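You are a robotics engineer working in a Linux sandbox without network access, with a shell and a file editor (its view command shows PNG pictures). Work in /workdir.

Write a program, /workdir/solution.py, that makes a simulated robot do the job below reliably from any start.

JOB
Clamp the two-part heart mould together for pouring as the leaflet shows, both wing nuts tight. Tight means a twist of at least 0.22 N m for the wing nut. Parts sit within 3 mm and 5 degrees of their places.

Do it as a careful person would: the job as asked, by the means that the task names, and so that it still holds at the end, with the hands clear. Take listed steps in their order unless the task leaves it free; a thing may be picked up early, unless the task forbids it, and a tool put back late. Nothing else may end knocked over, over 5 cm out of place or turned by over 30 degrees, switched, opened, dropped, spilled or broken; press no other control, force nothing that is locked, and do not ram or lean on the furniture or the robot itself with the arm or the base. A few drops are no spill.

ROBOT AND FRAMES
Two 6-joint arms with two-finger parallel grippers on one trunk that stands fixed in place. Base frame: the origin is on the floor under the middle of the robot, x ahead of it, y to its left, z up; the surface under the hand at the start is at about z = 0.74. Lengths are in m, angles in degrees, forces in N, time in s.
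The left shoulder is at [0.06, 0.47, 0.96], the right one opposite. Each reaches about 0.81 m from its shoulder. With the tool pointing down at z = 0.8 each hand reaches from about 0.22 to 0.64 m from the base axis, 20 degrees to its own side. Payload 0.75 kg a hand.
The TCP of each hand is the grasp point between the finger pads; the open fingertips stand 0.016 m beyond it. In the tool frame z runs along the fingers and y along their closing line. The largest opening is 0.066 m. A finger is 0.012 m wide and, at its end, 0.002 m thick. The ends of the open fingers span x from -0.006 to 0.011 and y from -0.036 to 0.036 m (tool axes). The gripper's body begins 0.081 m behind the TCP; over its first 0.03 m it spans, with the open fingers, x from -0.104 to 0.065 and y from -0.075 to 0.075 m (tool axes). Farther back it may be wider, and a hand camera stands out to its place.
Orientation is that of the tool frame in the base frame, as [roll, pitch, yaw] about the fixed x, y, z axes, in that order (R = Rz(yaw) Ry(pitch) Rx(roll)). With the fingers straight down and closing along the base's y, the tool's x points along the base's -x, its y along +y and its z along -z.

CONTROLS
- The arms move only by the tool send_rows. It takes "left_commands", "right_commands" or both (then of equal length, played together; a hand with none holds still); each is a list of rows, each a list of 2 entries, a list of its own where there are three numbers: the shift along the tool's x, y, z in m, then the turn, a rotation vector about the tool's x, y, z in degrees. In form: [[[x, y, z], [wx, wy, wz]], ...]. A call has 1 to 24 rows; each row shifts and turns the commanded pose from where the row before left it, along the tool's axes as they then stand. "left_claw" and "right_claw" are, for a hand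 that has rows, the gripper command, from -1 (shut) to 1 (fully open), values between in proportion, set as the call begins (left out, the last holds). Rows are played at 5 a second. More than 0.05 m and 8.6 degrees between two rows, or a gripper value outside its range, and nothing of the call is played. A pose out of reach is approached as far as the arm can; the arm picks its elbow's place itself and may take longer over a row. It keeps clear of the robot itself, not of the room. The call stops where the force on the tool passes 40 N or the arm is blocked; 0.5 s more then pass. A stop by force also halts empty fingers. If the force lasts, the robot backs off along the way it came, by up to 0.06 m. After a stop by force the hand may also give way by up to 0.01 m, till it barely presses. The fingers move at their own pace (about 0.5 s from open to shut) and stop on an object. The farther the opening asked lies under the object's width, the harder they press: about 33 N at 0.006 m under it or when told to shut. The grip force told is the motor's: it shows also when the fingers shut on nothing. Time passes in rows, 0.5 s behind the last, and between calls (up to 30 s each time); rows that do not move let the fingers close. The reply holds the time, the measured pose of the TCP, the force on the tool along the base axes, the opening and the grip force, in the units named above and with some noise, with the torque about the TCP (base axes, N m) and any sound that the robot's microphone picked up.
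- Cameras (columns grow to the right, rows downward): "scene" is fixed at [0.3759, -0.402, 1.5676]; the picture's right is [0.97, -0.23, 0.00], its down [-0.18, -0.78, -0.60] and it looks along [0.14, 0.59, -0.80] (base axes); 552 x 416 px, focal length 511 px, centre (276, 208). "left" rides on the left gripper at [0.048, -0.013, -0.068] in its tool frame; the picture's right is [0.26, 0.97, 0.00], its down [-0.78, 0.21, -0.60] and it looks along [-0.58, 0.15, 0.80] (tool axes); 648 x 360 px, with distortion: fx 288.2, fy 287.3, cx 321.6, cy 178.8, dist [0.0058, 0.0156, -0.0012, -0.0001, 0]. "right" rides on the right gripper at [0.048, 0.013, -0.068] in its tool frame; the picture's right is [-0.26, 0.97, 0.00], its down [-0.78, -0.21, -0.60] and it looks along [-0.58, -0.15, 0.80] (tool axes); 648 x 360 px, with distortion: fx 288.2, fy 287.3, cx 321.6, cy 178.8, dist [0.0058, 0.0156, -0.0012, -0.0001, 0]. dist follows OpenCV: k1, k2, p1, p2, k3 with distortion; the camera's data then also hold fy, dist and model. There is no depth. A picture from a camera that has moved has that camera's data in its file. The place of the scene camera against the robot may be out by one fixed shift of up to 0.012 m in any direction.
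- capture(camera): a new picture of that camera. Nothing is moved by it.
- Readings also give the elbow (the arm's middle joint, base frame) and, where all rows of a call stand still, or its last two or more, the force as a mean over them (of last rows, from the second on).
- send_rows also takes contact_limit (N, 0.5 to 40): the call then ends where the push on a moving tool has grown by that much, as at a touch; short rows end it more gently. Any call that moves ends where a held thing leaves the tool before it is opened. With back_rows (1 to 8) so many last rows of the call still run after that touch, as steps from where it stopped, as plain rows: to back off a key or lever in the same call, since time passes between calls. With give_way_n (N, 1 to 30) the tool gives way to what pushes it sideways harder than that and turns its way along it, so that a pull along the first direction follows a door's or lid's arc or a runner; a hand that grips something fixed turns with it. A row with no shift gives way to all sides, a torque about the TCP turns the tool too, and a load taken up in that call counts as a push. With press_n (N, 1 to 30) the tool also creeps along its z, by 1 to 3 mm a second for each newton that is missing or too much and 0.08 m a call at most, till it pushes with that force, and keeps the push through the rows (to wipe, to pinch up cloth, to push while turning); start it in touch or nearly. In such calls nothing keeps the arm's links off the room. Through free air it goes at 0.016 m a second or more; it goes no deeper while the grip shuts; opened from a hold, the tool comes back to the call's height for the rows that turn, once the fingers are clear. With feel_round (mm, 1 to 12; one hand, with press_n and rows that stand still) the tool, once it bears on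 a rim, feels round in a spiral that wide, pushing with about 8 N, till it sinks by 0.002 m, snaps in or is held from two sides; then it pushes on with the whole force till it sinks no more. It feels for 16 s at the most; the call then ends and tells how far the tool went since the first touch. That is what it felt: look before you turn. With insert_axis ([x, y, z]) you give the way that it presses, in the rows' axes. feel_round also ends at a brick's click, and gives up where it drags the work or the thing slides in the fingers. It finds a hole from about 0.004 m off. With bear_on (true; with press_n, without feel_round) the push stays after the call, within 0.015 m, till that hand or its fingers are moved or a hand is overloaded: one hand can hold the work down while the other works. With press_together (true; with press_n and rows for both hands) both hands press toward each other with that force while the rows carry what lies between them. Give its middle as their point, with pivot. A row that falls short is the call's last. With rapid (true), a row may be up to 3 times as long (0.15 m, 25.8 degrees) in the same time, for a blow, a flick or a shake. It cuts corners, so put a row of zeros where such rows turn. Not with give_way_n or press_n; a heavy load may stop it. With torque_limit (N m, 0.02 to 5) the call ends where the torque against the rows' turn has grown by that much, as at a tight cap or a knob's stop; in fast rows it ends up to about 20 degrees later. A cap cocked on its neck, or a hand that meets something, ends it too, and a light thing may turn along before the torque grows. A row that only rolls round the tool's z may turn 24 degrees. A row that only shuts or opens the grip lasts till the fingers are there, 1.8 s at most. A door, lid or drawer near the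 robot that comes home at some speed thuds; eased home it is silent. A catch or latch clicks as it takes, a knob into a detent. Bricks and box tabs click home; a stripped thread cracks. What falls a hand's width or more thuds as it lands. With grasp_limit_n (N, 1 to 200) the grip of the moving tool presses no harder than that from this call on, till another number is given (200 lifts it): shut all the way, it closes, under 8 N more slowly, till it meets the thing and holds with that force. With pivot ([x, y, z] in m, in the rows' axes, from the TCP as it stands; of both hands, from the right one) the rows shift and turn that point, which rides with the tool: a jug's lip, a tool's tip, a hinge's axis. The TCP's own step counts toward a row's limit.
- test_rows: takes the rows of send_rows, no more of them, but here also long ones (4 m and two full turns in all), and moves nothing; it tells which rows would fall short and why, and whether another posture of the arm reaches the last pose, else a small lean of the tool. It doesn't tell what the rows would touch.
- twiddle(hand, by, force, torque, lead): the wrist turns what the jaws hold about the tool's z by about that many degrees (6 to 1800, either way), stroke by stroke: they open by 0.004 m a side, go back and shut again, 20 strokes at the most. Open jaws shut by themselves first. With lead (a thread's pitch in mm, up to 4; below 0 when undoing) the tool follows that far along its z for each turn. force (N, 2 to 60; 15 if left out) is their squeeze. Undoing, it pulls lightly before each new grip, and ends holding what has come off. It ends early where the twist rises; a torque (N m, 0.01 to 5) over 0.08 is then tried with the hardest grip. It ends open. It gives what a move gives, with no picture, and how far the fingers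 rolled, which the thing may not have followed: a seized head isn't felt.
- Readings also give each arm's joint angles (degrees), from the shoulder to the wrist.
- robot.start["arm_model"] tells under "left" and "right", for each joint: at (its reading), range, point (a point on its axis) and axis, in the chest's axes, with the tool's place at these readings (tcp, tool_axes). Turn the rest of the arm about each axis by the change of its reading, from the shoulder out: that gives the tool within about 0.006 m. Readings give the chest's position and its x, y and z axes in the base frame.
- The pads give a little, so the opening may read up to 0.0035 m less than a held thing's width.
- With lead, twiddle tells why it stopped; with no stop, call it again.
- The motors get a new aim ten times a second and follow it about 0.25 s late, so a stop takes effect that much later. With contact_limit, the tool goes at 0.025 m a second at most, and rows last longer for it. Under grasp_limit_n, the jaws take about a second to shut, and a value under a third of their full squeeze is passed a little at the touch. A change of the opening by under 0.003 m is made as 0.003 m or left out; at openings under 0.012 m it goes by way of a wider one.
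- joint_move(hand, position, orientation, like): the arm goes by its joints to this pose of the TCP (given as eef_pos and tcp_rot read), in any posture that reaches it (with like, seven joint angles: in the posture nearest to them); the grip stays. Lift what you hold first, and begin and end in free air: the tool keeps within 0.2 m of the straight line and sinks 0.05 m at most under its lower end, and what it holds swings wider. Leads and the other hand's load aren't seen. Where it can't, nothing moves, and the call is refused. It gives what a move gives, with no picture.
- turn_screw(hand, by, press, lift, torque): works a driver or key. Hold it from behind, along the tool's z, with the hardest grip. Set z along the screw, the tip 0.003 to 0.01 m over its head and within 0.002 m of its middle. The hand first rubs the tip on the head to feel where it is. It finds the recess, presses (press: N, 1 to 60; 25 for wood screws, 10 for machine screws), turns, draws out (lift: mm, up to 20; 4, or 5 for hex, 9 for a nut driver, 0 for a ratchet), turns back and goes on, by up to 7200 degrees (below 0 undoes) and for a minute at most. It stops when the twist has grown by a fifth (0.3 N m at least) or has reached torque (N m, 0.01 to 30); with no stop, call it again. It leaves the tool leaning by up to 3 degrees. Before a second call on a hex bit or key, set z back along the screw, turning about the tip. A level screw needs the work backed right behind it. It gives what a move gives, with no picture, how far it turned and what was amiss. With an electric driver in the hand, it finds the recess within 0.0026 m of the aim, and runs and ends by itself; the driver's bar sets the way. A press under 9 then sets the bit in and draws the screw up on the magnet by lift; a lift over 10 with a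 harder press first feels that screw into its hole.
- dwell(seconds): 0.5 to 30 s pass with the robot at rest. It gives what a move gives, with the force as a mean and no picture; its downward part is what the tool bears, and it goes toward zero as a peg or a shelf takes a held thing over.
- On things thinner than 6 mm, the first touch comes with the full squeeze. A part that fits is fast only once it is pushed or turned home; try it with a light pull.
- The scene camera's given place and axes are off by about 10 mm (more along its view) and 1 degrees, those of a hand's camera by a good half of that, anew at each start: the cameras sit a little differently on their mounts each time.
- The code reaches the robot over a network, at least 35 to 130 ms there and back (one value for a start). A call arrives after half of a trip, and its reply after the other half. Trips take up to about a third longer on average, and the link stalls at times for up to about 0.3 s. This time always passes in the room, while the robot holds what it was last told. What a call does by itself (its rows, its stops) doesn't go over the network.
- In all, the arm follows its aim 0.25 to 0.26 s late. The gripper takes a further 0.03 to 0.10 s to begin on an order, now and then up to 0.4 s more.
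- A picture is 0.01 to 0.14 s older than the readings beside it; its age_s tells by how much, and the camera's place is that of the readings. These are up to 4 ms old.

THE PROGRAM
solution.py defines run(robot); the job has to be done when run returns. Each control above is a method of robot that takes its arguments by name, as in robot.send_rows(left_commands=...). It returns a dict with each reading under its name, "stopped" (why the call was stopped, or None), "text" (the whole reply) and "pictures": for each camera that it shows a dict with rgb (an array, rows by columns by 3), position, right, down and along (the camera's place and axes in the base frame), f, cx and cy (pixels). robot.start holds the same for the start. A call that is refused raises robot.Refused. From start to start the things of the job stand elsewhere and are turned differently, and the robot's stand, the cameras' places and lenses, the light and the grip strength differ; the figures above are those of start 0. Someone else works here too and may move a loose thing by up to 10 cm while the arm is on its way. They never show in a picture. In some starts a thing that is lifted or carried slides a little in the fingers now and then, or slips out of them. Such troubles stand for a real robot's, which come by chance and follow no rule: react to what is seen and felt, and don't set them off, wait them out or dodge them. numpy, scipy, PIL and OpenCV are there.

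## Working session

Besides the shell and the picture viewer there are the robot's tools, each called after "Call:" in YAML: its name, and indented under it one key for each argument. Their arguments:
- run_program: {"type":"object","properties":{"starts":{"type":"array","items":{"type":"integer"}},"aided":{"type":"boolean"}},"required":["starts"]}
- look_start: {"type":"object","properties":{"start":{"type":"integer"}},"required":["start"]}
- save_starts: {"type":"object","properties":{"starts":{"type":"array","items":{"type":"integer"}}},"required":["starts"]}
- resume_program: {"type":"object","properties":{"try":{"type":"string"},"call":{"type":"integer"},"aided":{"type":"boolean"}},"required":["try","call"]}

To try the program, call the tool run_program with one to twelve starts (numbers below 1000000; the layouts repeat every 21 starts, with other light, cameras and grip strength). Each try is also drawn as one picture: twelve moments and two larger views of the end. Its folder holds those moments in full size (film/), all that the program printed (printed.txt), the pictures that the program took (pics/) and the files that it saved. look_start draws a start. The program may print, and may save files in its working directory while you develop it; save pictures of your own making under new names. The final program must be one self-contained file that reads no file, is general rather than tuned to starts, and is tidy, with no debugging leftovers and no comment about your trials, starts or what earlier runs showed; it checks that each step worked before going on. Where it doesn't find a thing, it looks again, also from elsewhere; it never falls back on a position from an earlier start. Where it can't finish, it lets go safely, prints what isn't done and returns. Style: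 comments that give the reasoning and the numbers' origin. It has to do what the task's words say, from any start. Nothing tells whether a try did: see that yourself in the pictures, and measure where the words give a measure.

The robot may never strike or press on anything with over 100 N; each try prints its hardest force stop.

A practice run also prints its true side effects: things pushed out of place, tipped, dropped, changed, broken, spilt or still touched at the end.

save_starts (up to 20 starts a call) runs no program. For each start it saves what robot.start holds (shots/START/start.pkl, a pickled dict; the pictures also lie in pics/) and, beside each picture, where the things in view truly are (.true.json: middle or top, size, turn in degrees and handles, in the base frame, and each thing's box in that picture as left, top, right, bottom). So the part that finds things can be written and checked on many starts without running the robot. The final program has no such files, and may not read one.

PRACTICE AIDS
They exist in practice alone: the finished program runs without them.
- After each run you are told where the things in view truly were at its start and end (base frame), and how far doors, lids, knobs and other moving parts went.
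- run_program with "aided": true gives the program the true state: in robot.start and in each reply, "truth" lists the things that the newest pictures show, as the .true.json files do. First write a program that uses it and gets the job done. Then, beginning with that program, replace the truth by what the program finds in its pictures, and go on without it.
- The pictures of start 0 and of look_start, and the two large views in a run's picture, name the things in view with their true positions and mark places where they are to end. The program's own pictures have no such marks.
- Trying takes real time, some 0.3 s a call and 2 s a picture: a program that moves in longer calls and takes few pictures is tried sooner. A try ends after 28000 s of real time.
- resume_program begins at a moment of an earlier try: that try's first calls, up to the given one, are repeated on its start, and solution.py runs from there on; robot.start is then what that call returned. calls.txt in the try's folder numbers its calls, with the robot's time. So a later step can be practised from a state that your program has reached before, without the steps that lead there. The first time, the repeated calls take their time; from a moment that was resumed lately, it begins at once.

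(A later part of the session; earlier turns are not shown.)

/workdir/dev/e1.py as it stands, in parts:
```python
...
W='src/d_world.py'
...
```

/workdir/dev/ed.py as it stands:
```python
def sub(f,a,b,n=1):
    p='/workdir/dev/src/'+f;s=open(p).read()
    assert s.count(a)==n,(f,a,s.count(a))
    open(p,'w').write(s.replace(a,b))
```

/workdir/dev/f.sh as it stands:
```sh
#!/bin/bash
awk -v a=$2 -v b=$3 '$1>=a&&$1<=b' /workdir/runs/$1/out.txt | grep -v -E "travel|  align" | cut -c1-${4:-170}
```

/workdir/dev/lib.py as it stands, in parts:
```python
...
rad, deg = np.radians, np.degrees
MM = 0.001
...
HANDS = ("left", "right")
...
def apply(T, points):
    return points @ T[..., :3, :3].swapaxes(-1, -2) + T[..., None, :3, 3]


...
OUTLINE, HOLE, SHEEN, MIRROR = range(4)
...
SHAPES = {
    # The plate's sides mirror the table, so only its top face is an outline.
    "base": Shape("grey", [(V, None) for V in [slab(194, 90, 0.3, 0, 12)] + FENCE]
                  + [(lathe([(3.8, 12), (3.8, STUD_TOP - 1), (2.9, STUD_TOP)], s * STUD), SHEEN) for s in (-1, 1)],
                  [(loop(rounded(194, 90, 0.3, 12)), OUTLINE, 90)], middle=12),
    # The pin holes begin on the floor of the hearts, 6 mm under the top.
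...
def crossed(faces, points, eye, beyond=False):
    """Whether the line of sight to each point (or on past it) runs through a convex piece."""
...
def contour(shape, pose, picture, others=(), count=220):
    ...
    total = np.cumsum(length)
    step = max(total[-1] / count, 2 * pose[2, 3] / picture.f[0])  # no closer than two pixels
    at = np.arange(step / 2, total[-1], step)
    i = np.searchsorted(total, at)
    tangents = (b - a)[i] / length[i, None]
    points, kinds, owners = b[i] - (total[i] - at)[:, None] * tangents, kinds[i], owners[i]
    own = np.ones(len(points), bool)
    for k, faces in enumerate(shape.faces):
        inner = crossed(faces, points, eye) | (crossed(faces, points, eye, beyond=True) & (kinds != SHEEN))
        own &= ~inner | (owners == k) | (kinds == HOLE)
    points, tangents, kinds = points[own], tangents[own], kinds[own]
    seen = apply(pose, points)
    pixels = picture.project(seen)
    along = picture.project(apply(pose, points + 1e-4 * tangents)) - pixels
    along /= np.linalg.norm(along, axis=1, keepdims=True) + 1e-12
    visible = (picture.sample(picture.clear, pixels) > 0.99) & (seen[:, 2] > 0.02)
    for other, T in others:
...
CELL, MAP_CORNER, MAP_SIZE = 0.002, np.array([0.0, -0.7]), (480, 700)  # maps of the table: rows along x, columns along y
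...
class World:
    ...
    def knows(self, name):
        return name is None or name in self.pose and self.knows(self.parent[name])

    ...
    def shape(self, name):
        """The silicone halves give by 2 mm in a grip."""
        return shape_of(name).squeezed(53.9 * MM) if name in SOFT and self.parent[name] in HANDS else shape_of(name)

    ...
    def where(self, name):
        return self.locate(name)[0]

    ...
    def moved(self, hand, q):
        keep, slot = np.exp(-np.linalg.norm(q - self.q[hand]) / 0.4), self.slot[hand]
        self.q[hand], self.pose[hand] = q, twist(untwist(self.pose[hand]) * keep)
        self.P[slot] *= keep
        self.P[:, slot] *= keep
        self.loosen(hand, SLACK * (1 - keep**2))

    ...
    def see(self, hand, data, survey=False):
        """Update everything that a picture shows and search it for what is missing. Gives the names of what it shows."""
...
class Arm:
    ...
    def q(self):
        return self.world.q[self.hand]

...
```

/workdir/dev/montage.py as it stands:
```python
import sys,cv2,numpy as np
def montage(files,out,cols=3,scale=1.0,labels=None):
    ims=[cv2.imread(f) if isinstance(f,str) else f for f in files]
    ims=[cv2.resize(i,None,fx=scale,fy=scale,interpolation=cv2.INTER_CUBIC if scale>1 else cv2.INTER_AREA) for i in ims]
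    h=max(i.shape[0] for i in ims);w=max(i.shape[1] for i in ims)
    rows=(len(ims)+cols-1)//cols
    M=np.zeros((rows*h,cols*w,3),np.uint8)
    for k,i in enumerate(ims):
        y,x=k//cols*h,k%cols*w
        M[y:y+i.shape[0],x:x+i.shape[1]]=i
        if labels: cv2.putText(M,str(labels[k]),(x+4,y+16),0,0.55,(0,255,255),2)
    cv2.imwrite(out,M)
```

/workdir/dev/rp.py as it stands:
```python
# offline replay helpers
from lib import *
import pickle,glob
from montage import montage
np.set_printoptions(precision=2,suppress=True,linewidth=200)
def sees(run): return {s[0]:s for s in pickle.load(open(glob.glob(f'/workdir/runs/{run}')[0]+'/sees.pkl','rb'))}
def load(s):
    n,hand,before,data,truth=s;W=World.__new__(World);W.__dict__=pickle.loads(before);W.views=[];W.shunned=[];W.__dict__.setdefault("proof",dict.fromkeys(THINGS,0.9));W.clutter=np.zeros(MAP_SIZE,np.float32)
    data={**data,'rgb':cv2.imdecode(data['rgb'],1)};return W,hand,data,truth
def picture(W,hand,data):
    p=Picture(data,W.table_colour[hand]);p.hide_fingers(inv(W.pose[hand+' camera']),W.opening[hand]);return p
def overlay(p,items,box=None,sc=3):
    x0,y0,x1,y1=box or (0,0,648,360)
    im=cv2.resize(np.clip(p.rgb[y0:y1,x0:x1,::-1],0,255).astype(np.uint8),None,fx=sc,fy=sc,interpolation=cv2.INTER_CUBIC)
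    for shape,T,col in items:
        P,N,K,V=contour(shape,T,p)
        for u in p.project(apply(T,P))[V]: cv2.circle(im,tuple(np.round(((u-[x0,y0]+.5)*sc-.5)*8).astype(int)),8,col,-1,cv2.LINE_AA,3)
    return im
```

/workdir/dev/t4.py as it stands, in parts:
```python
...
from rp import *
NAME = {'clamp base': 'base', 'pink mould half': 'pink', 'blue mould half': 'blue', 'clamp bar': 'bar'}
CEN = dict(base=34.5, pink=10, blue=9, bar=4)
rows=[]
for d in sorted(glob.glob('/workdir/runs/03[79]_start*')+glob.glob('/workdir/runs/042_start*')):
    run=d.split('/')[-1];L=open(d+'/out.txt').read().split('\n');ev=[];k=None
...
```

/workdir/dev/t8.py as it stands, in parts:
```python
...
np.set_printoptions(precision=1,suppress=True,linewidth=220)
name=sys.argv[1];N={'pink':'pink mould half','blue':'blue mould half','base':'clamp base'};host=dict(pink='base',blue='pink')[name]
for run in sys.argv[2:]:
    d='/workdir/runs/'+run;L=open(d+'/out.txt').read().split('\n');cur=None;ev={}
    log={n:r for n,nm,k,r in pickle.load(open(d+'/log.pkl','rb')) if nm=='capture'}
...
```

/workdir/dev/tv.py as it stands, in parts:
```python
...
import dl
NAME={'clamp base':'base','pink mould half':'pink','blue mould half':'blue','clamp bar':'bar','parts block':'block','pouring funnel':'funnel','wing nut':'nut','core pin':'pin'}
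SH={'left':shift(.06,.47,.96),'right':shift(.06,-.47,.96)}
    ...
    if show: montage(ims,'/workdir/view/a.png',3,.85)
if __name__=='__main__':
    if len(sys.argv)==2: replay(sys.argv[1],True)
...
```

View /workdir/view/a.png

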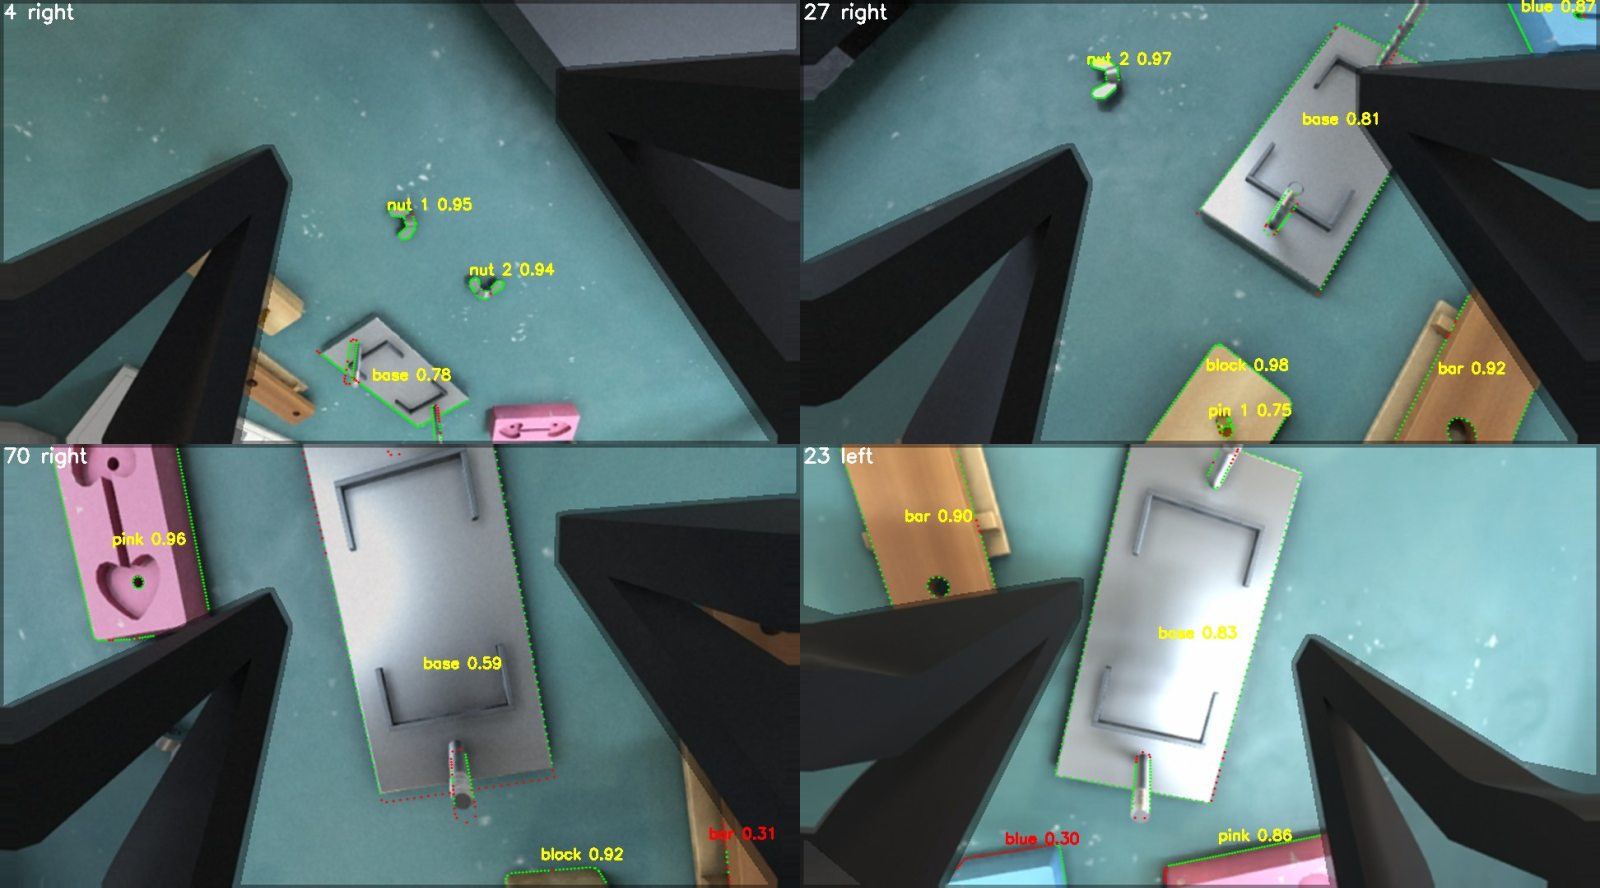

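```bash
cd /workdir/dev; cat > t9.py <<'E'
# replay the first sees of a run with the present lib; errors of the base against the others
from rp import *
import sys
NAME = {'clamp base': 'base', 'pink mould half': 'pink', 'blue mould half': 'blue', 'clamp bar': 'bar', 'parts block': 'block'}
CEN = dict(base=34.5, pink=10, blue=9, bar=4, block=10)
def replay(run,upto,verbose=False,hook=None):
    S=sees(run);keys=[k for k in sorted(S) if k<=upto];W=None;tr={}
    for n in keys:
        W0,h,data,truth=load(S[n])
        for t in truth:
            if t['name'] in NAME: tr[NAME[t['name']]]=t
        if W is None: W=W0;W.bare=np.zeros(MAP_SIZE,bool)
        else:
            for g in HANDS: W.moved(g,W0.q[g])
            W.opening=W0.opening;W.watched=W0.watched
        if hook: hook(W,n,n==keys[-1])
        shown=W.see(h,data,W.watched is None);W.views=[]
        if verbose:
            s=W.picture.sightings.get('base');print(n,h[0],s and f'{s.support:.2f}/{s.count} sur {s.surprise:.0f}',*[f'{m}{err(W,m,tr)}' for m in('base','pink','block') if W.knows(m) and m in tr])
    return W,tr
def err(W,m,tr):
    T=W.where(m);c=apply(T,np.array([[0,0,CEN[m]*MM]]))[0];t=tr[m]
    return np.r_[(c-t['centre'])*1e3,(deg(np.arctan2(T[1,0],T[0,0]))-t['yaw']+90)%180-90,deg(T[:2,2])].round(1)
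if __name__=='__main__': replay(sys.argv[1],int(sys.argv[2]),True)
E
export OMP_NUM_THREADS=1; python3 t9.py 042_start66 43; python3 t9.py 039_start160 23;  python3 t9.py 042_start76 40
```

```text
4 r 0.78/132 sur 7 base[-11.1  -9.4   0.5   3.6  -0.    0. ]
7 r 0.80/195 sur 27 base[-12.1   0.1   0.6   3.   -0.   -0.3] block[-3.1  8.  -0.   2.5 -0.   0. ]
10 r 0.61/56 sur 1 base[-12.5   1.8   0.6   2.9   0.   -0.4] block[-3.6  9.3  0.1  2.4  0.   0.1]
14 l 0.72/95 sur 5 base[-10.2  -0.7   0.6   2.8  -0.   -0.4] pink[-11.    2.9  -0.   -0.    0.   -0. ] block[-1.9  6.7  0.1  2.2  0.   0. ]
17 l 0.71/117 sur 14 base[-4.2  2.7  0.5  2.6 -0.  -0.8] pink[-7.6  6.9 -0.   0.8 -0.  -0. ] block[ 2.   9.   0.1  1.8 -0.  -0. ]
20 l 0.56/53 sur 3 base[-3.7  2.9  0.5  2.5 -0.1 -0.8] pink[-7.2  7.3  0.   0.8 -0.   0. ] block[ 2.2  9.2  0.1  1.7 -0.  -0. ]
24 r 0.77/79 sur 10 base[-3.3  3.9  0.4  2.5 -0.  -0.7] pink[-7.1  8.4  0.   0.8 -0.   0. ] block[ 2.3  9.7  0.1  1.8 -0.  -0. ]
27 r 0.82/155 sur 10 base[-3.6  4.   0.5  2.1 -0.1 -0.8] pink[-6.8  8.4  0.   0.6 -0.   0. ] block[ 1.6  9.6  0.1  1.6 -0.  -0. ]
30 r 0.00/0 sur 0 base[-3.7  4.8  0.5  2.  -0.1 -0.9] pink[-6.5  9.1  0.   0.5 -0.   0. ] block[ 1.  10.3  0.1  1.5 -0.  -0. ]
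33 r 0.77/26 sur 0 base[-3.7  4.8  0.5  2.  -0.1 -0.9] pink[-6.5  9.1  0.   0.5 -0.   0. ] block[ 0.8 10.1  0.   1.5 -0.   0. ]
36 r 0.87/44 sur 1 base[-3.9  4.6  0.5  2.  -0.  -0.9] pink[-6.5  9.   0.   0.5 -0.   0. ] block[ 0.7  9.9  0.1  1.4 -0.   0. ]
40 l 0.70/73 sur 12 base[-3.   5.5  0.3  1.9  0.  -0.7] pink[-7.5  7.3  0.4  0.5 -0.1  0.1] block[ 1.4 10.6  0.1  1.4 -0.   0. ]
43 l 0.64/70 sur 4 base[-2.9  5.6  0.3  1.9  0.  -0.7] pink[-7.7  7.1  0.5  0.5 -0.1  0.1] block[ 1.4 10.7  0.1  1.4 -0.   0. ]
4 r 0.73/112 sur 0 base[-6.8 -7.8  0.5  4.9 -0.  -0. ]
7 r 0.73/140 sur 12 base[-9.7 -3.8  0.6  2.8  0.1 -0.4] block[-0.8  4.9  0.1  1.6 -0.   0. ]
10 r 0.66/54 sur 11 base[-9.5  1.3  0.5  2.8  0.2 -0.4] block[-2.   6.8  0.1  1.4 -0.   0. ]
14 l 0.75/141 sur 5 base[ 0.2 -1.6  0.4  2.1  0.1 -0.7] pink[ 1.1  3.3 -0.   0.3  0.   0. ] block[ 3.   1.5  0.1  0.5 -0.   0. ]
17 l 0.71/132 sur 6 base[ 0.6 -1.4  0.4  2.4  0.  -0.8] pink[ 0.2  4.   0.   0.6 -0.   0. ] block[ 4.2  2.   0.1  0.7 -0.  -0. ]
20 l 0.86/121 sur 2 base[ 2.6  2.8  0.5  1.1  0.2 -0.6] pink[ 0.6  4.   0.1  0.5 -0.  -0. ] block[ 4.3  2.2  0.1  0.6 -0.  -0. ]
23 l 0.86/186 sur 6 base[ 1.6  2.6  0.4  0.7  0.1 -0.3] pink[ 0.4  3.8  0.   0.5  0.  -0. ] block[ 4.6  2.4  0.1  0.7 -0.  -0. ]
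4 r 0.82/122 sur 4 base[-8.7  9.1  0.5  3.2 -0.  -0. ] pink[-17.7   2.2  -0.    1.3   0.   -0. ]
7 r 0.87/116 sur 8 base[-10.4   7.7   0.6   1.8   0.   -0.1] pink[-14.3   5.   -0.   -0.2   0.   -0. ] block[-2.7  9.9  0.1  1.3 -0.   0. ]
10 r 0.91/30 sur 2 base[-11.4   9.    0.5   1.9   0.   -0.2] pink[-15.6   5.9  -0.   -0.2   0.   -0. ] block[-3.5 10.4  0.1  1.4 -0.   0. ]
14 l 0.74/137 sur 2 base[-6.   5.6  0.5  1.5 -0.1 -0.3] pink[-5.3 10.3 -0.1  0.3  0.1  0. ] block[-1.   6.   0.1  0.9 -0.   0. ]
17 l 0.74/143 sur 5 base[-0.9  0.7  0.4  1.6 -0.2 -0.5] pink[-1.1  5.7  0.1  0.4  0.1  0.1] block[ 2.6  1.2  0.2  0.7  0.  -0.1]
20 l 0.85/97 sur 2 base[ 1.5  4.3  0.6  1.6  0.  -0.2] pink[-0.4  5.4  0.2  0.4  0.  -0. ] block[ 2.9  0.8  0.1  0.6  0.  -0.1]
24 r 0.86/95 sur 13 base[-0.4  3.   0.3  0.9 -0.2 -0.1] pink[-1.6  4.7  0.2  0.3  0.1 -0. ] block[ 1.5  2.1  0.1  0.6  0.  -0.1]
27 r 0.86/143 sur 1 base[-0.5  3.   0.2  0.8 -0.1  0. ] pink[-1.5  4.8  0.2  0.3  0.1 -0.1] block[ 1.3  2.   0.1  0.5  0.  -0. ]
30 r 0.00/0 sur 0 base[-0.5  3.2  0.2  0.8 -0.1 -0. ] pink[-1.5  4.9  0.2  0.3  0.1 -0.1] block[ 1.3  2.2  0.1  0.5  0.  -0. ]
33 r 0.00/0 sur 0 base[-0.4  3.2  0.2  0.8 -0.1 -0. ] pink[-1.4  4.9  0.2  0.3  0.1 -0.1] block[ 1.5  2.3  0.1  0.5  0.  -0. ]
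36 r 0.88/38 sur 0 base[-0.5  3.3  0.1  0.8 -0.2 -0. ] pink[-1.4  5.   0.2  0.3  0.1 -0.1] block[ 1.5  2.4  0.1  0.5 -0.  -0. ]
40 l 0.71/165 sur 9 base[ 0.4  2.9  0.   0.6 -0.2  0.1] pink[-0.4  4.7  0.3  0.3 -0.1 -0. ] block[ 1.8  1.9  0.1  0.4 -0.  -0. ]
```

```bash
cd /workdir/dev; cat > t10.py <<'E'
from rp import *
import sys
ims=[]
for run,n in [('042_start66',7),('042_start66',17),('042_start66',20),('042_start66',70),('039_start160',14),('039_start160',17)]:
    S=sees(run);W,h,data,tr=load(S[n]);W.see(h,data);p=W.picture;s=p.sightings['base'];u,w=s.marks
    x0,y0=np.maximum(u.min(0)-25,0).astype(int);x1,y1=np.minimum(u.max(0)+25,[648,360]).astype(int);sc=min(5,530/(x1-x0),600/(y1-y0))
    im=cv2.resize(np.clip(p.rgb[y0:y1,x0:x1,::-1],0,255).astype(np.uint8),None,fx=sc,fy=sc,interpolation=cv2.INTER_CUBIC)
    for a,b in zip(u,w): cv2.circle(im,tuple(np.round(((a-[x0,y0]+.5)*sc-.5)*8).astype(int)),9,(0,255,0) if b>.5 else (0,0,255),-1,cv2.LINE_AA,3)
    c=np.zeros((600,532,3),np.uint8);c[:im.shape[0],:im.shape[1]]=im;ims.append(c)
montage(ims,'/workdir/view/a.png',3,1)
E
OMP_NUM_THREADS=1 python3 t10.py
```

```text
(no output)
```

View /workdir/view/a.png

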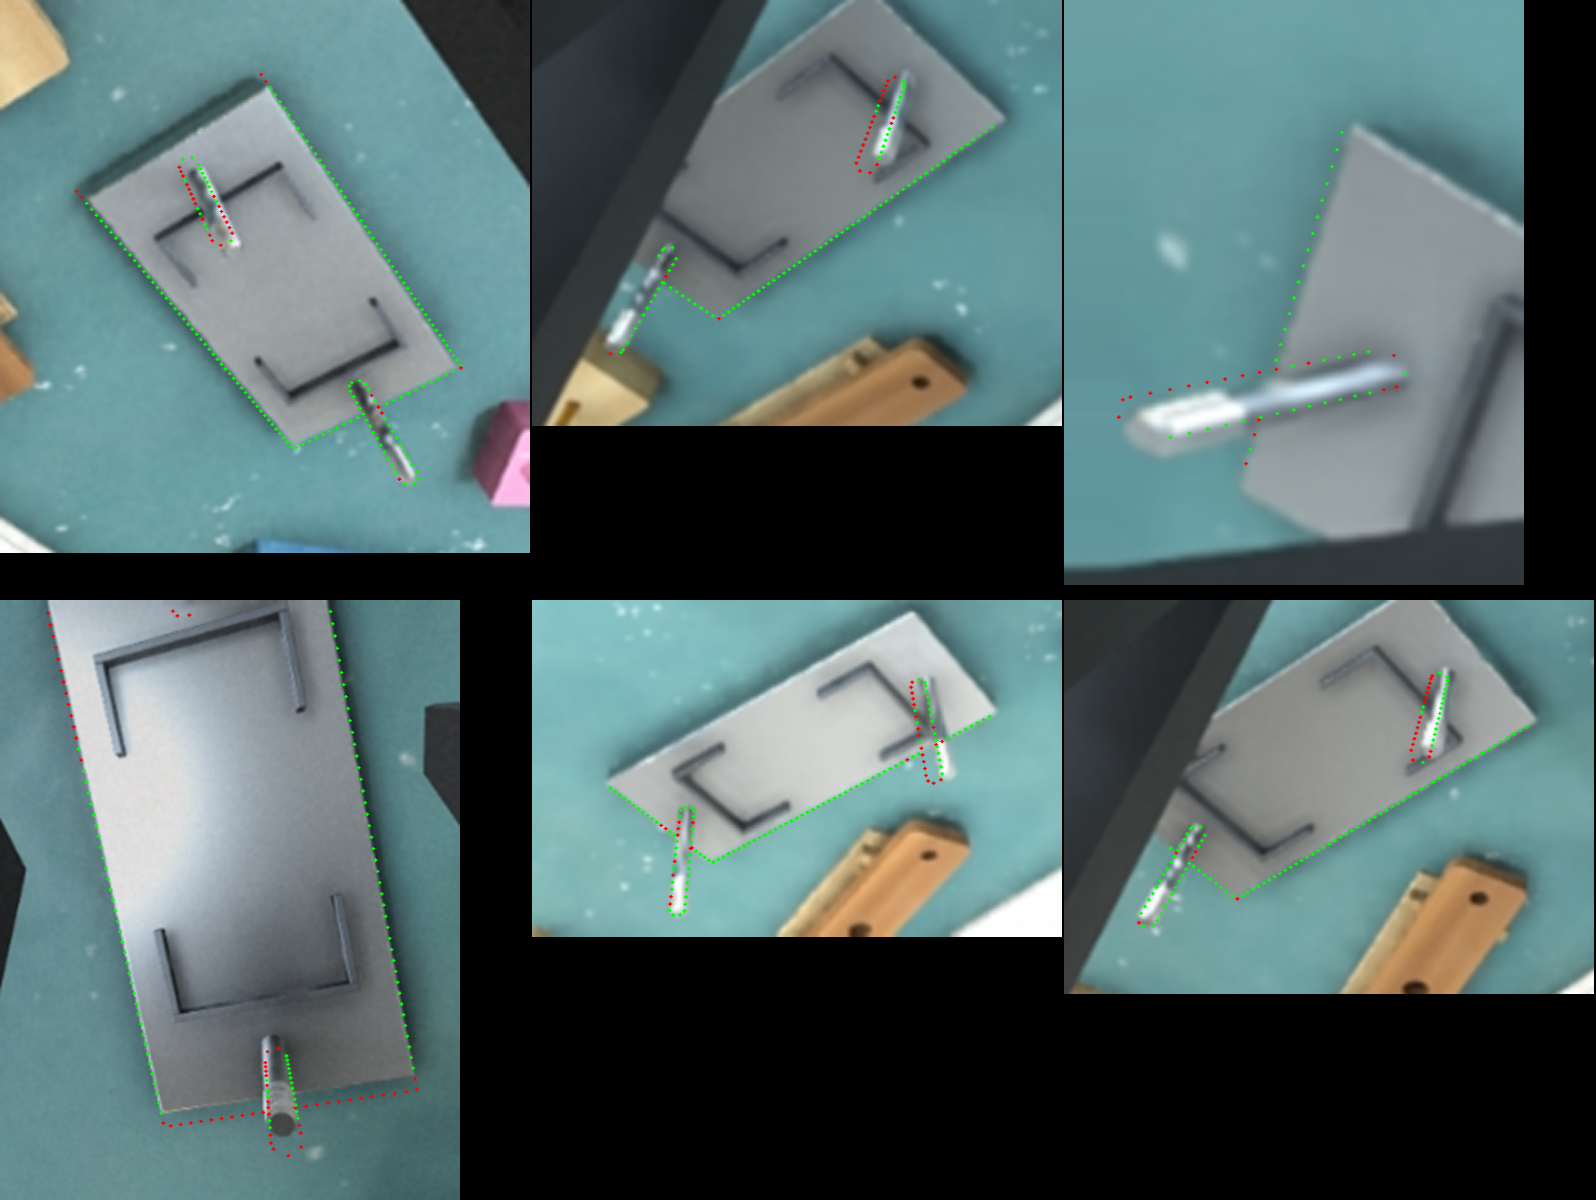

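```bash
cd /workdir/dev; cp -r src src_042b; cp lib.py lib_old.py; python3 - <<'E'
from ed import sub
sub('c_vision.py',"(crossed(faces, points, eye, beyond=True) & (kinds != SHEEN))","(crossed(faces, points, eye, beyond=True) & (kinds != SHEEN) & (owners >= 0))")
E
./mk.py tr=8 n=1300
cat > t11.py <<'E'
# base fit variants, replayed up to the look before the first pick
import sys,glob
V=sys.argv[1]
if V=='0':
    import lib_old;sys.modules['lib']=lib_old
from t9 import *
import lib
B=SHAPES['base']
if 'm' in V: B.lines=[(v,MIRROR,w) for v,k,w in B.lines]
if 'n' in V: B.pieces=[(v,None) for v,k in B.pieces]
rows=[]
for d in sorted(glob.glob('/workdir/runs/039_start*')+glob.glob('/workdir/runs/042_start*')):
    run=d.split('/')[-1];L=[l.split() for l in open(d+'/out.txt')]
    n0=next(int(w[0]) for w in L if w[1]=='route');n=next(int(w[0]) for w in L if w[1]=='see' and int(w[0])>n0)
    W,tr=replay(run,n);o=[m for m in('pink','blue','block') if W.knows(m)]
    if not W.knows('base'): print(run,'no base');continue
    P=np.array([tr[m]['centre'][:2] for m in o+['base']]);Er=np.array([err(W,m,tr)[:2] for m in o+['base']]);P-=P[-1]
    A=np.vstack([[[1,0,-p[1]],[0,1,p[0]]] for p in P[:-1]]+[[0,0,.02]]);x=np.linalg.lstsq(A,np.r_[Er[:-1].ravel(),0],rcond=None)[0]
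    e=err(W,'base',tr);s=W.picture.sightings.get('base')
    rows.append(np.r_[Er[-1]-x[:2],e[2],e[3]-deg(x[2]*1e-3),e[4:],s.support if s else 0])
    print(run,rows[-1],flush=True)
R=np.array(rows);print('V',V,'rms',np.sqrt((R**2).mean(0)),'min support',np.sort(R[:,-1])[:5])
E
export OMP_NUM_THREADS=1; (python3 t11.py 0 > /tmp/v0.txt 2>&1 & python3 t11.py 1 > /tmp/v1.txt 2>&1; wait); paste /tmp/v0.txt /tmp/v1.txt | cut -c1-200
```

```text
039_start151 [ 0.    0.43  0.3  -0.71  0.1   0.    0.  ]	039_start151 [-0.02  0.77  0.2  -0.78  0.1   0.1   0.  ]
039_start153 [ 0.33 -0.1   0.4  -0.3   0.1   0.    0.89]	039_start153 [-0.1  -0.39  0.4  -0.25 -0.1  -0.    0.89]
039_start155 [-0.11 -0.19  0.3  -0.65  0.2   0.1   0.87]	039_start155 [-0.69 -0.1   0.1  -0.34 -0.1   0.1   0.88]
039_start156 [-0.15 -0.62  0.5   0.52 -0.1   0.    0.  ]	039_start156 [-0.04 -0.18  0.4   0.39 -0.1   0.    0.  ]
039_start160 [-0.38 -0.8   0.4   0.23  0.1  -0.3   0.86]	039_start160 [-0.52 -0.35  0.3   0.36 -0.2   0.1   0.9 ]
039_start162 [-1.37 -0.4   0.4   0.4  -0.1   0.1   0.83]	039_start162 [-1.35 -0.15  0.3   0.42 -0.1   0.1   0.82]
039_start164 [-0.09 -1.24  0.4   0.06 -0.1   0.    0.88]	039_start164 [ 0.08 -1.05  0.3   0.01 -0.1   0.1   0.89]
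039_start166 [-0.33  0.08  0.4  -0.45 -0.1   0.    0.  ]	039_start166 [ 0.76  1.72  0.4  -0.8  -0.1   0.1   0.89]
039_start167 [-1.   -0.54  0.3   0.08 -0.1   0.    0.85]	039_start167 [-1.05 -0.35  0.3   0.17 -0.1   0.1   0.84]
039_start168 [-0.35 -0.11  0.2   0.1  -0.    0.    0.86]	039_start168 [-0.44 -0.14  0.1   0.09 -0.1   0.    0.86]
039_start175 [-0.09  0.78  0.4   0.11 -0.1  -0.1   0.  ]	039_start175 [-0.3   1.14  0.3  -0.1  -0.    0.    0.  ]
039_start179 [-0.51 -0.21  0.3   0.14 -0.    0.1   0.89]	039_start179 [-0.37  0.26  0.3   0.13  0.    0.2   0.89]
042_start63 [-0.26  0.28  0.2  -0.   -0.    0.1   0.89]	042_start63 [-0.4  -0.05  0.2   0.06 -0.1  -0.    0.89]
042_start64 [ 0.34  0.54  0.4  -0.12  0.1   0.1   0.92]	042_start64 [ 0.35  0.13  0.3   0.16  0.1  -0.    0.93]
042_start65 [-0.34 -0.86  0.3  -0.11 -0.   -0.    0.86]	042_start65 [-0.4  -0.45  0.2  -0.18 -0.1   0.2   0.87]
042_start66 [ 0.22 -3.58  0.3   0.81  0.   -0.7   0.7 ]	042_start66 [ 0.16 -0.34  0.1   0.48 -0.   -0.    0.76]
042_start68 [-0.46 -0.2   0.3   0.1  -0.1   0.    0.89]	042_start68 [-0.36 -0.07  0.3   0.2  -0.1   0.    0.87]
042_start69 [ 0.29  0.1   0.4  -0.41  0.    0.1   0.88]	042_start69 [ 0.06  0.12  0.4  -0.38 -0.1   0.1   0.87]
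042_start71 [-0.75  0.16  0.3   0.68 -0.1   0.1   0.8 ]	042_start71 [-0.77  0.28  0.2   0.66 -0.2   0.    0.82]
042_start73 [-0.35  0.44  0.4   0.23  0.    0.1   0.85]	042_start73 [-0.32  0.4   0.3   0.2   0.1   0.1   0.86]
042_start74 [-0.6   0.05  0.4   0.04  0.    0.1   0.91]	042_start74 [-0.79  0.35  0.3  -0.03  0.    0.1   0.9 ]
042_start76 [-0.08 -0.43  0.    0.4  -0.2   0.1   0.71]	042_start76 [-0.37  0.17  0.1   0.41 -0.1  -0.    0.85]
042_start79 [ 2.41 -1.02  0.5  -0.72  0.1   0.2   0.  ]	042_start79 [0.42 0.52 0.4  0.07 0.   0.1  0.  ]
042_start83 [-1.01 -0.49  0.3   0.19 -0.    0.    0.87]	042_start83 [-1.07 -0.43  0.3   0.17 -0.1   0.1   0.86]
V 0 rms [0.71 0.9  0.35 0.4  0.09 0.17 0.76] min support [0. 0. 0. 0. 0.]	V 1 rms [0.58 0.57 0.29 0.36 0.1  0.09 0.79] min support [0.   0.   0.   0.   0.76]
```

```bash
cd /workdir/dev; export OMP_NUM_THREADS=1; (python3 t11.py m > /tmp/v0.txt 2>&1 & python3 t11.py n > /tmp/v1.txt 2>&1; wait); paste /tmp/v0.txt /tmp/v1.txt | cut -c1-200
```

```text
039_start151 [-0.04  0.66  0.2  -0.77  0.1   0.1   0.  ]	039_start151 [-0.75  0.39  0.3  -0.56 -0.    0.1   0.  ]
039_start153 [-0.1  -0.39  0.4  -0.25 -0.1  -0.    0.89]	039_start153 [-0.12 -0.24  0.3  -0.24 -0.   -0.    0.96]
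039_start155 [-0.69 -0.1   0.1  -0.34 -0.1   0.1   0.88]	039_start155 [-0.75 -0.34  0.   -0.41 -0.1  -0.    0.92]
039_start156 [-0.04 -0.16  0.4   0.37 -0.1   0.    0.  ]	039_start156 [-0.22 -0.39  0.4   0.26 -0.1   0.    0.  ]
039_start160 [-0.49 -0.45  0.3   0.36 -0.2   0.1   0.9 ]	039_start160 [-0.6  -0.48  0.3   0.34 -0.1   0.1   0.97]
039_start162 [-1.38 -0.15  0.3   0.42 -0.1   0.1   0.84]	039_start162 [-1.42 -0.36  0.3   0.36 -0.1   0.1   0.84]
039_start164 [ 0.08 -1.05  0.3   0.01 -0.1   0.1   0.89]	039_start164 [-0.07 -1.12  0.2  -0.02 -0.    0.1   0.96]
039_start166 [ 0.73  1.82  0.4  -0.81 -0.1   0.1   0.89]	039_start166 [-0.42  0.28  0.4  -0.46 -0.    0.    0.92]
039_start167 [-1.05 -0.35  0.3   0.17 -0.1   0.1   0.84]	039_start167 [-1.08 -0.58  0.2   0.27 -0.1  -0.    0.96]
039_start168 [-0.44 -0.11  0.2   0.09 -0.1   0.    0.87]	039_start168 [-0.54 -0.14  0.2  -0.01 -0.1   0.    0.97]
039_start175 [-0.3   1.14  0.3  -0.1  -0.    0.    0.  ]	039_start175 [-0.23  0.89  0.3  -0.09  0.   -0.    0.  ]
039_start179 [-0.44  0.27  0.3   0.12  0.    0.2   0.89]	039_start179 [-0.53  0.02  0.2   0.11  0.    0.1   0.97]
042_start63 [-0.4  -0.01  0.2   0.06 -0.1  -0.    0.89]	042_start63 [-0.46  0.05  0.2   0.05 -0.1  -0.    0.96]
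042_start64 [ 0.35  0.13  0.3   0.16  0.1  -0.    0.93]	042_start64 [ 0.31  0.12  0.3   0.09  0.1  -0.    0.97]
042_start65 [-0.41 -0.38  0.2  -0.18 -0.1   0.2   0.87]	042_start65 [-0.4  -0.42  0.2  -0.17 -0.    0.1   0.97]
042_start66 [ 0.16 -0.38  0.1   0.48 -0.   -0.    0.76]	042_start66 [ 0.03 -0.4   0.1   0.56 -0.1  -0.    0.97]
042_start68 [-0.38 -0.11  0.3   0.11 -0.1   0.    0.87]	042_start68 [-0.3  -0.32  0.2   0.22 -0.    0.    0.96]
042_start69 [ 0.06  0.12  0.4  -0.38 -0.1   0.1   0.87]	042_start69 [ 0.04 -0.25  0.4  -0.27 -0.    0.    0.97]
042_start71 [-0.8   0.28  0.2   0.66 -0.2   0.    0.84]	042_start71 [-0.69  0.23  0.1   0.69 -0.1  -0.    0.89]
042_start73 [-0.37  0.39  0.3   0.21  0.1   0.1   0.85]	042_start73 [-0.41  0.37  0.3   0.28  0.    0.1   0.94]
042_start74 [-0.79  0.35  0.3  -0.03  0.    0.1   0.9 ]	042_start74 [-0.91  0.22  0.3  -0.02  0.    0.1   0.98]
042_start76 [-0.37  0.17  0.1   0.41 -0.1  -0.    0.85]	042_start76 [-0.37  0.24  0.1   0.41 -0.1   0.    0.92]
042_start79 [0.42 0.52 0.4  0.07 0.   0.1  0.  ]	042_start79 [0.12 0.25 0.3  0.17 0.   0.1  0.  ]
042_start83 [-1.07 -0.43  0.3   0.17 -0.1   0.1   0.86]	042_start83 [-1.16 -0.57  0.2   0.16 -0.   -0.    0.97]
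V m rms [0.59 0.57 0.29 0.36 0.1  0.09 0.79] min support [0.   0.   0.   0.   0.76]	V n rms [0.61 0.43 0.26 0.32 0.07 0.06 0.87] min support [0.   0.   0.   0.   0.84]
```

```bash
cd /workdir/dev; ./f.sh 042_start76 820 870 200 | grep -v -E "feel|advance"; ls /workdir/runs/042_start76/v08[3-6]*; python3 t8.py blue 042_start76 042_start63 042_start65 037_start145
```

```text
 820   see l blue^:0.91/158[0.8 5.6 0.8 0.5 0.5]
 820 left 12.1 proud 12.1
 825   see l blue^:0.93/158[ 0.4  5.8  0.9 -0.1 -0.4]
 859   see l pink!:0.00/28 blue^:0.83/154[ 0.7  5.9  0.9 -0.2  1.3]
 859 left 1.4 proud 1.7
 865   upset blue
 865   see l pink!:0.37/50 blue:0.85/173[ 0.1  5.6  1.2 -0.2  3.7]
 865 placed? blue False [-0.92  4.94  1.33  3.66  0.33  0.13]
 865 route pin 1 left inf False [ 3.  0. 40.] 0.0
 865 TROUBLE pin 1 is out of reach
/workdir/runs/042_start76/v0859.jpg
/workdir/runs/042_start76/v0865.jpg
## 042_start76
567 [ 4.3 -1.2 60. ] yaw 0.0 tilt 0 host [512.  25.] -101.0 pin[31.6  0.  10. ]t0 pin[-30.6   0.2  10. ]t0 ['0.4, 0.8, -0.3']
571 [ 3.5 -2.4 20. ] yaw 1.0 tilt 0 host [512.  25.] -101.0 pin[31.6  0.  10. ]t0 pin[-30.6   0.2  10. ]t0 ['0.9, -1.1, 0.2']
593 [ 5.7 -3.  11. ] yaw 3.0 tilt 2 host [512.  25.] -101.0 pin[30.8 -1.1 10. ]t6 pin[-30.2  -1.8  10. ]t6 ['0.2, -3.5, 15.6']
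       593 left 11.9 proud 11.8
598 [ 4.7 -3.2 24. ] yaw 1.0 tilt 0 host [512.  25.] -101.0 pin[31.8 -1.  10. ]t4 pin[-30.4  -0.8  10. ]t3 ['-1.0, -2.4, -0.7']
621 [ 5.7 -3.  11. ] yaw 2.0 tilt 2 host [511.  25.] -101.0 pin[31.4  1.  10. ]t1 pin[-29.6   0.4  10. ]t4 ['0.4, -2.1, 15.4']
       621 left 12.0 proud 12.4
626 [ 6.7  2.3 26. ] yaw 1.0 tilt 0 host [511.  25.] -101.0 pin[31.4  1.  10. ]t4 pin[-30.6   0.2  10. ]t0 ['-0.2, -2.3, 1.3']
654 [ 7.4 -1.6 11. ] yaw 3.0 tilt 2 host [511.  25.] -101.0 pin[32.6  0.2 10. ]t6 pin[-29.6   0.4  10. ]t3 ['0.5, -2.1, 15.6']
       654 left 11.8 proud 11.9
659 [ 1.8  1.4 25. ] yaw 1.0 tilt 0 host [511.  25.] -101.0 pin[32.6  0.2 10. ]t5 pin[-30.6   0.2  10. ]t0 ['-0.9, -1.9, -0.3']
679 [ 2.2 -0.6  2. ] yaw 1.0 tilt 2 host [511.  24.] -101.0 pin[31.6  0.  10. ]t5 pin[-30.4  -0.8  10. ]t6 ['0.7, -2.1, 6.2']
       679 left 2.7 proud 4.4
724 [ 4.1 -0.2 55. ] yaw 1.0 tilt 2 host [511.  24.] -101.0 pin[31.6  0.  10. ]t6 pin[-31.6  -0.   10. ]t0 ['0.4, 0.1, 0.5']
728 [ 2.3 -1.6 23. ] yaw 0.0 tilt 0 host [511.  24.] -101.0 pin[31.6  0.  10. ]t6 pin[-31.6  -0.   10. ]t0 ['-1.0, -1.8, 1.0']
757 [ 1.7 -3.7  7. ] yaw 2.0 tilt 7 host [511.  24.] -101.0 pin[31.8 -1.  10. ]t4 pin[-31.2  -2.   10. ]t7 ['0.6, -2.1, 12.5']
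       757 left 9.0 proud 11.3
762 [ 2.2 -0.6 25. ] yaw 1.0 tilt 0 host [510.  24.] -101.0 pin[31.6  0.  10. ]t6 pin[-30.4  -0.8  10. ]t6 ['0.3, -0.7, -0.3']
791 [ 3.7 -3.4 13. ] yaw 2.0 tilt 2 host [510.  24.] -101.0 pin[30.6 -0.2 10. ]t5 pin[-30.6   0.2  10. ]t4 ['1.4, -1.0, 16.0']
       791 left 12.4 proud 13.4
796 [ 4.5  2.9 26. ] yaw 1.0 tilt 0 host [510.  24.] -101.0 pin[30.6 -0.2 10. ]t5 pin[-30.6   0.2  10. ]t4 ['-0.8, -2.7, 1.9']
820 [ 4.3 -1.2 11. ] yaw 2.0 tilt 3 host [510.  24.] -101.0 pin[30.8 -1.1 10. ]t6 pin[-31.4  -1.   10. ]t7 ['-0.0, -2.8, 16.2']
       820 left 12.1 proud 12.1
825 [ 0.8  1.2 25. ] yaw 1.0 tilt 1 host [510.  24.] -101.0 pin[30.8 -1.1 10. ]t6 pin[-30.4  -0.8  10. ]t5 ['-0.4, -1.8, 0.1']
859 [ 1.6 -2.8  0. ] yaw 1.0 tilt 0 host [510.  24.] -101.0 pin[31.8 -1.  10. ]t6 pin[-30.4  -0.8  10. ]t7 ['0.4, -1.6, 4.9']
       859 left 1.4 proud 1.7
865 [ 1.6 -2.8  0. ] yaw 1.0 tilt 0 host [510.  24.] -101.0 pin[31.8 -1.  10. ]t6 pin[-30.4  -0.8  10. ]t6 ['0.4, -1.6, 4.9']
## 042_start63
309 [-1.9  1.1 60. ] yaw 0.0 tilt 0 host [487. 135.] 93.0 pin[-24.4  12.3  11. ]t69 pin[31.1  0.4 10. ]t0 ['0.2, -0.6, -0.8']
313 [-1.9  1.1 24. ] yaw 0.0 tilt 0 host [487. 135.] 93.0 pin[-24.4  12.3  11. ]t69 pin[31.1  0.4 10. ]t0 ['0.1, 0.1, -0.3']
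337 [-1.   0.1  5. ] yaw 2.0 tilt 1 host [486. 135.] 93.0 pin[-28.8   4.5  12. ]t89 pin[31.1  0.4 10. ]t3 ['1.1, -1.1, 9.6']
       337 left 5.4 proud 6.1
342 [-1.9  1.1 26. ] yaw 0.0 tilt 1 host [486. 135.] 93.0 pin[-29.8   4.6  10. ]t78 pin[31.  -0.6 10. ]t2 ['0.8, -0.4, 0.7']
366 [1.1 1.9 0. ] yaw 0.0 tilt 0 host [486. 135.] 93.0 pin[-32.    0.7   7. ]t90 pin[31.1  1.4 10. ]t7 ['2.1, -0.2, 4.0']
       366 left 0.5 proud 0.9
372 [1.1 1.9 0. ] yaw 0.0 tilt 0 host [486. 135.] 93.0 pin[-32.    0.7   7. ]t90 pin[31.1  0.4 10. ]t6 ['2.1, -0.2, 4.0']
393 [-1.1 -1.9 62. ] yaw 0.0 tilt 0 host [486. 135.] 93.0 pin[-32.    1.7   7. ]t90 pin[31.1  0.4 10. ]t6 ['0.5, 0.5, -0.1']
397 [-2.   0.1 24. ] yaw 0.0 tilt 0 host [486. 135.] 93.0 pin[-32.    1.7   7. ]t90 pin[31.1  0.4 10. ]t6 ['-0.4, -0.6, -0.4']
418 [-3.   0.2  0. ] yaw 1.0 tilt 0 host [486. 135.] 93.0 pin[-32.    0.7   7. ]t90 pin[30.1  0.4 10. ]t6 ['0.8, -0.2, 3.8']
       418 left 0.3 proud 0.7
424 [-3.   0.2  0. ] yaw 1.0 tilt 0 host [486. 135.] 93.0 pin[-32.    1.7   7. ]t90 pin[30.1  0.4 10. ]t6 ['0.8, -0.2, 3.8']
## 042_start65
164 [ 1.9  1.2 61. ] yaw 0.0 tilt 0 host [436. -12.] -97.0 pin[-31.3   0.2  10. ]t0 ['0.2, -0.8, 0.2']
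168 [ 0.9  1.1 25. ] yaw 0.0 tilt 1 host [436. -12.] -97.0 pin[-31.3   0.2  10. ]t0 ['-0.2, -1.3, 0.7']
192 [1.6 3.2 1. ] yaw 0.0 tilt 1 host [436. -12.] -97.0 pin[31.   1.8 10. ]t8 pin[-30.5   2.3  10. ]t8 ['1.9, -2.8, 5.4']
       192 left 1.9 proud 2.4
198 [0.6 3.1 0. ] yaw 0.0 tilt 0 host [436. -12.] -97.0 pin[31.   1.8 10. ]t6 pin[-30.4   1.3  10. ]t6 ['1.9, -2.8, 5.4']
221 [-2.1  0.7 63. ] yaw 0.0 tilt 0 host [436. -12.] -97.0 pin[31.   1.8 10. ]t6 pin[-31.4   1.2  10. ]t6 ['-0.0, -0.3, -1.2']
225 [ 0.  0. 24.] yaw 0.0 tilt 1 host [436. -12.] -97.0 pin[31.   1.8 10. ]t6 pin[-31.4   1.2  10. ]t6 ['-0.3, 0.4, -0.5']
249 [-2.2  1.7  2. ] yaw 0.0 tilt 2 host [436. -12.] -97.0 pin[30.   1.7 10. ]t6 pin[-32.4   1.1  10. ]t6 ['0.5, 1.3, 5.9']
       249 left 2.4 proud 4.2
254 [-1.7 -2.2 26. ] yaw 0.0 tilt 0 host [437. -12.] -97.0 pin[30.3 -0.3 10. ]t6 pin[-32.2   0.1  10. ]t6 ['0.1, 1.6, 0.6']
277 [-0.6 -3.1  9. ] yaw 1.0 tilt 4 host [436. -12.] -97.0 pin[30.3 -0.3 10. ]t1 pin[-31.1  -0.8  10. ]t7 ['1.0, 2.2, 13.4']
       277 left 9.2 proud 10.9
282 [ 1.7  2.2 25. ] yaw 0.0 tilt 0 host [436. -12.] -97.0 pin[30.3 -0.3 10. ]t1 pin[-31.1  -0.8  10. ]t6 ['0.3, 0.4, -1.2']
297 [2.  0.2 0. ] yaw 0.0 tilt 0 host [436. -11.] -97.0 pin[31.3 -0.2 10. ]t1 pin[-30.3   0.3  10. ]t2 ['0.7, 0.6, 3.9']
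       297 left 0.4 proud 0.2
303 [ 1.1 -0.9  0. ] yaw 0.0 tilt 0 host [437. -11.] -97.0 pin[31.4 -1.2 10. ]t1 pin[-30.1  -0.7  10. ]t2 ['0.7, 0.6, 3.9']
## 037_start145
378 [-0.8  0.5 60. ] yaw 0.0 tilt 0 host [ 363. -120.] -148.0 pin[-31.4   0.7  10. ]t0 ['0.6, 0.9, 0.2']
382 [ 0.  0. 25.] yaw 0.0 tilt 0 host [ 363. -120.] -148.0 pin[-31.4   0.7  10. ]t0 ['-0.2, 0.1, -0.3']
398 [-2.1 -3.4  3. ] yaw -2.0 tilt 3 host [ 363. -121.] -148.0 pin[39.  -5.5 12. ]t88 pin[-32.4  -1.   10. ]t4 ['0.0, 1.9, 6.9']
       398 left 3.0 proud 5.1
403 [ 0.3 -1.4 24. ] yaw 0.0 tilt 0 host [ 363. -121.] -148.0 pin[-31.4   0.7  10. ]t0 ['0.2, 0.4, -1.0']
427 [ 0.3 -1.4  3. ] yaw 2.0 tilt 3 host [ 363. -121.] -148.0 pin[38.4 -2.8 12. ]t88 pin[-31.6  -1.5  10. ]t6 ['0.6, 1.5, 8.9']
       427 left 3.7 proud 5.5
432 [-1.7  1.1 25. ] yaw 0.0 tilt 0 host [ 363. -121.] -148.0 pin[-31.6  -1.5  10. ]t6 ['0.7, 0.1, -0.4']
454 [-2.2  0.2  9. ] yaw 1.0 tilt 4 host [ 363. -121.] -148.0 pin[35.  -0.6 13. ]t92 pin[-31.6  -1.5  10. ]t8 ['0.5, 1.2, 14.6']
       454 left 8.9 proud 11.4
459 [-3.3 -1.5 25. ] yaw 0.0 tilt 0 host [ 363. -121.] -148.0 pin[-31.6  -1.5  10. ]t6 ['0.4, 0.2, 0.4']
482 [-1.1 -1.7  6. ] yaw 1.0 tilt 2 host [ 363. -120.] -148.0 pin[-31.9  -0.1  10. ]t6 ['0.5, 1.8, 10.0']
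       482 left 6.5 proud 7.4
489 [-2.8 -0.6 61. ] yaw 0.0 tilt 1 host [ 363. -120.] -148.0 pin[-31.1  -0.6  10. ]t5 ['0.5, 1.8, 10.0']
493 [-0.8  0.5 24. ] yaw 0.0 tilt 0 host [ 363. -120.] -148.0 pin[-31.1  -0.6  10. ]t5 ['0.8, 0.3, -0.4']
504 [-1.4 -0.3  0. ] yaw 0.0 tilt 0 host [ 363. -120.] -148.0 pin[-31.4   0.7  10. ]t2 ['0.0, 0.2, 4.5']
       504 left 1.0 proud 0.8
510 [-1.4 -0.3  0. ] yaw 0.0 tilt 0 host [ 363. -120.] -148.0 pin[-31.4   0.7  10. ]t1 ['0.0, 0.2, 4.5']
```

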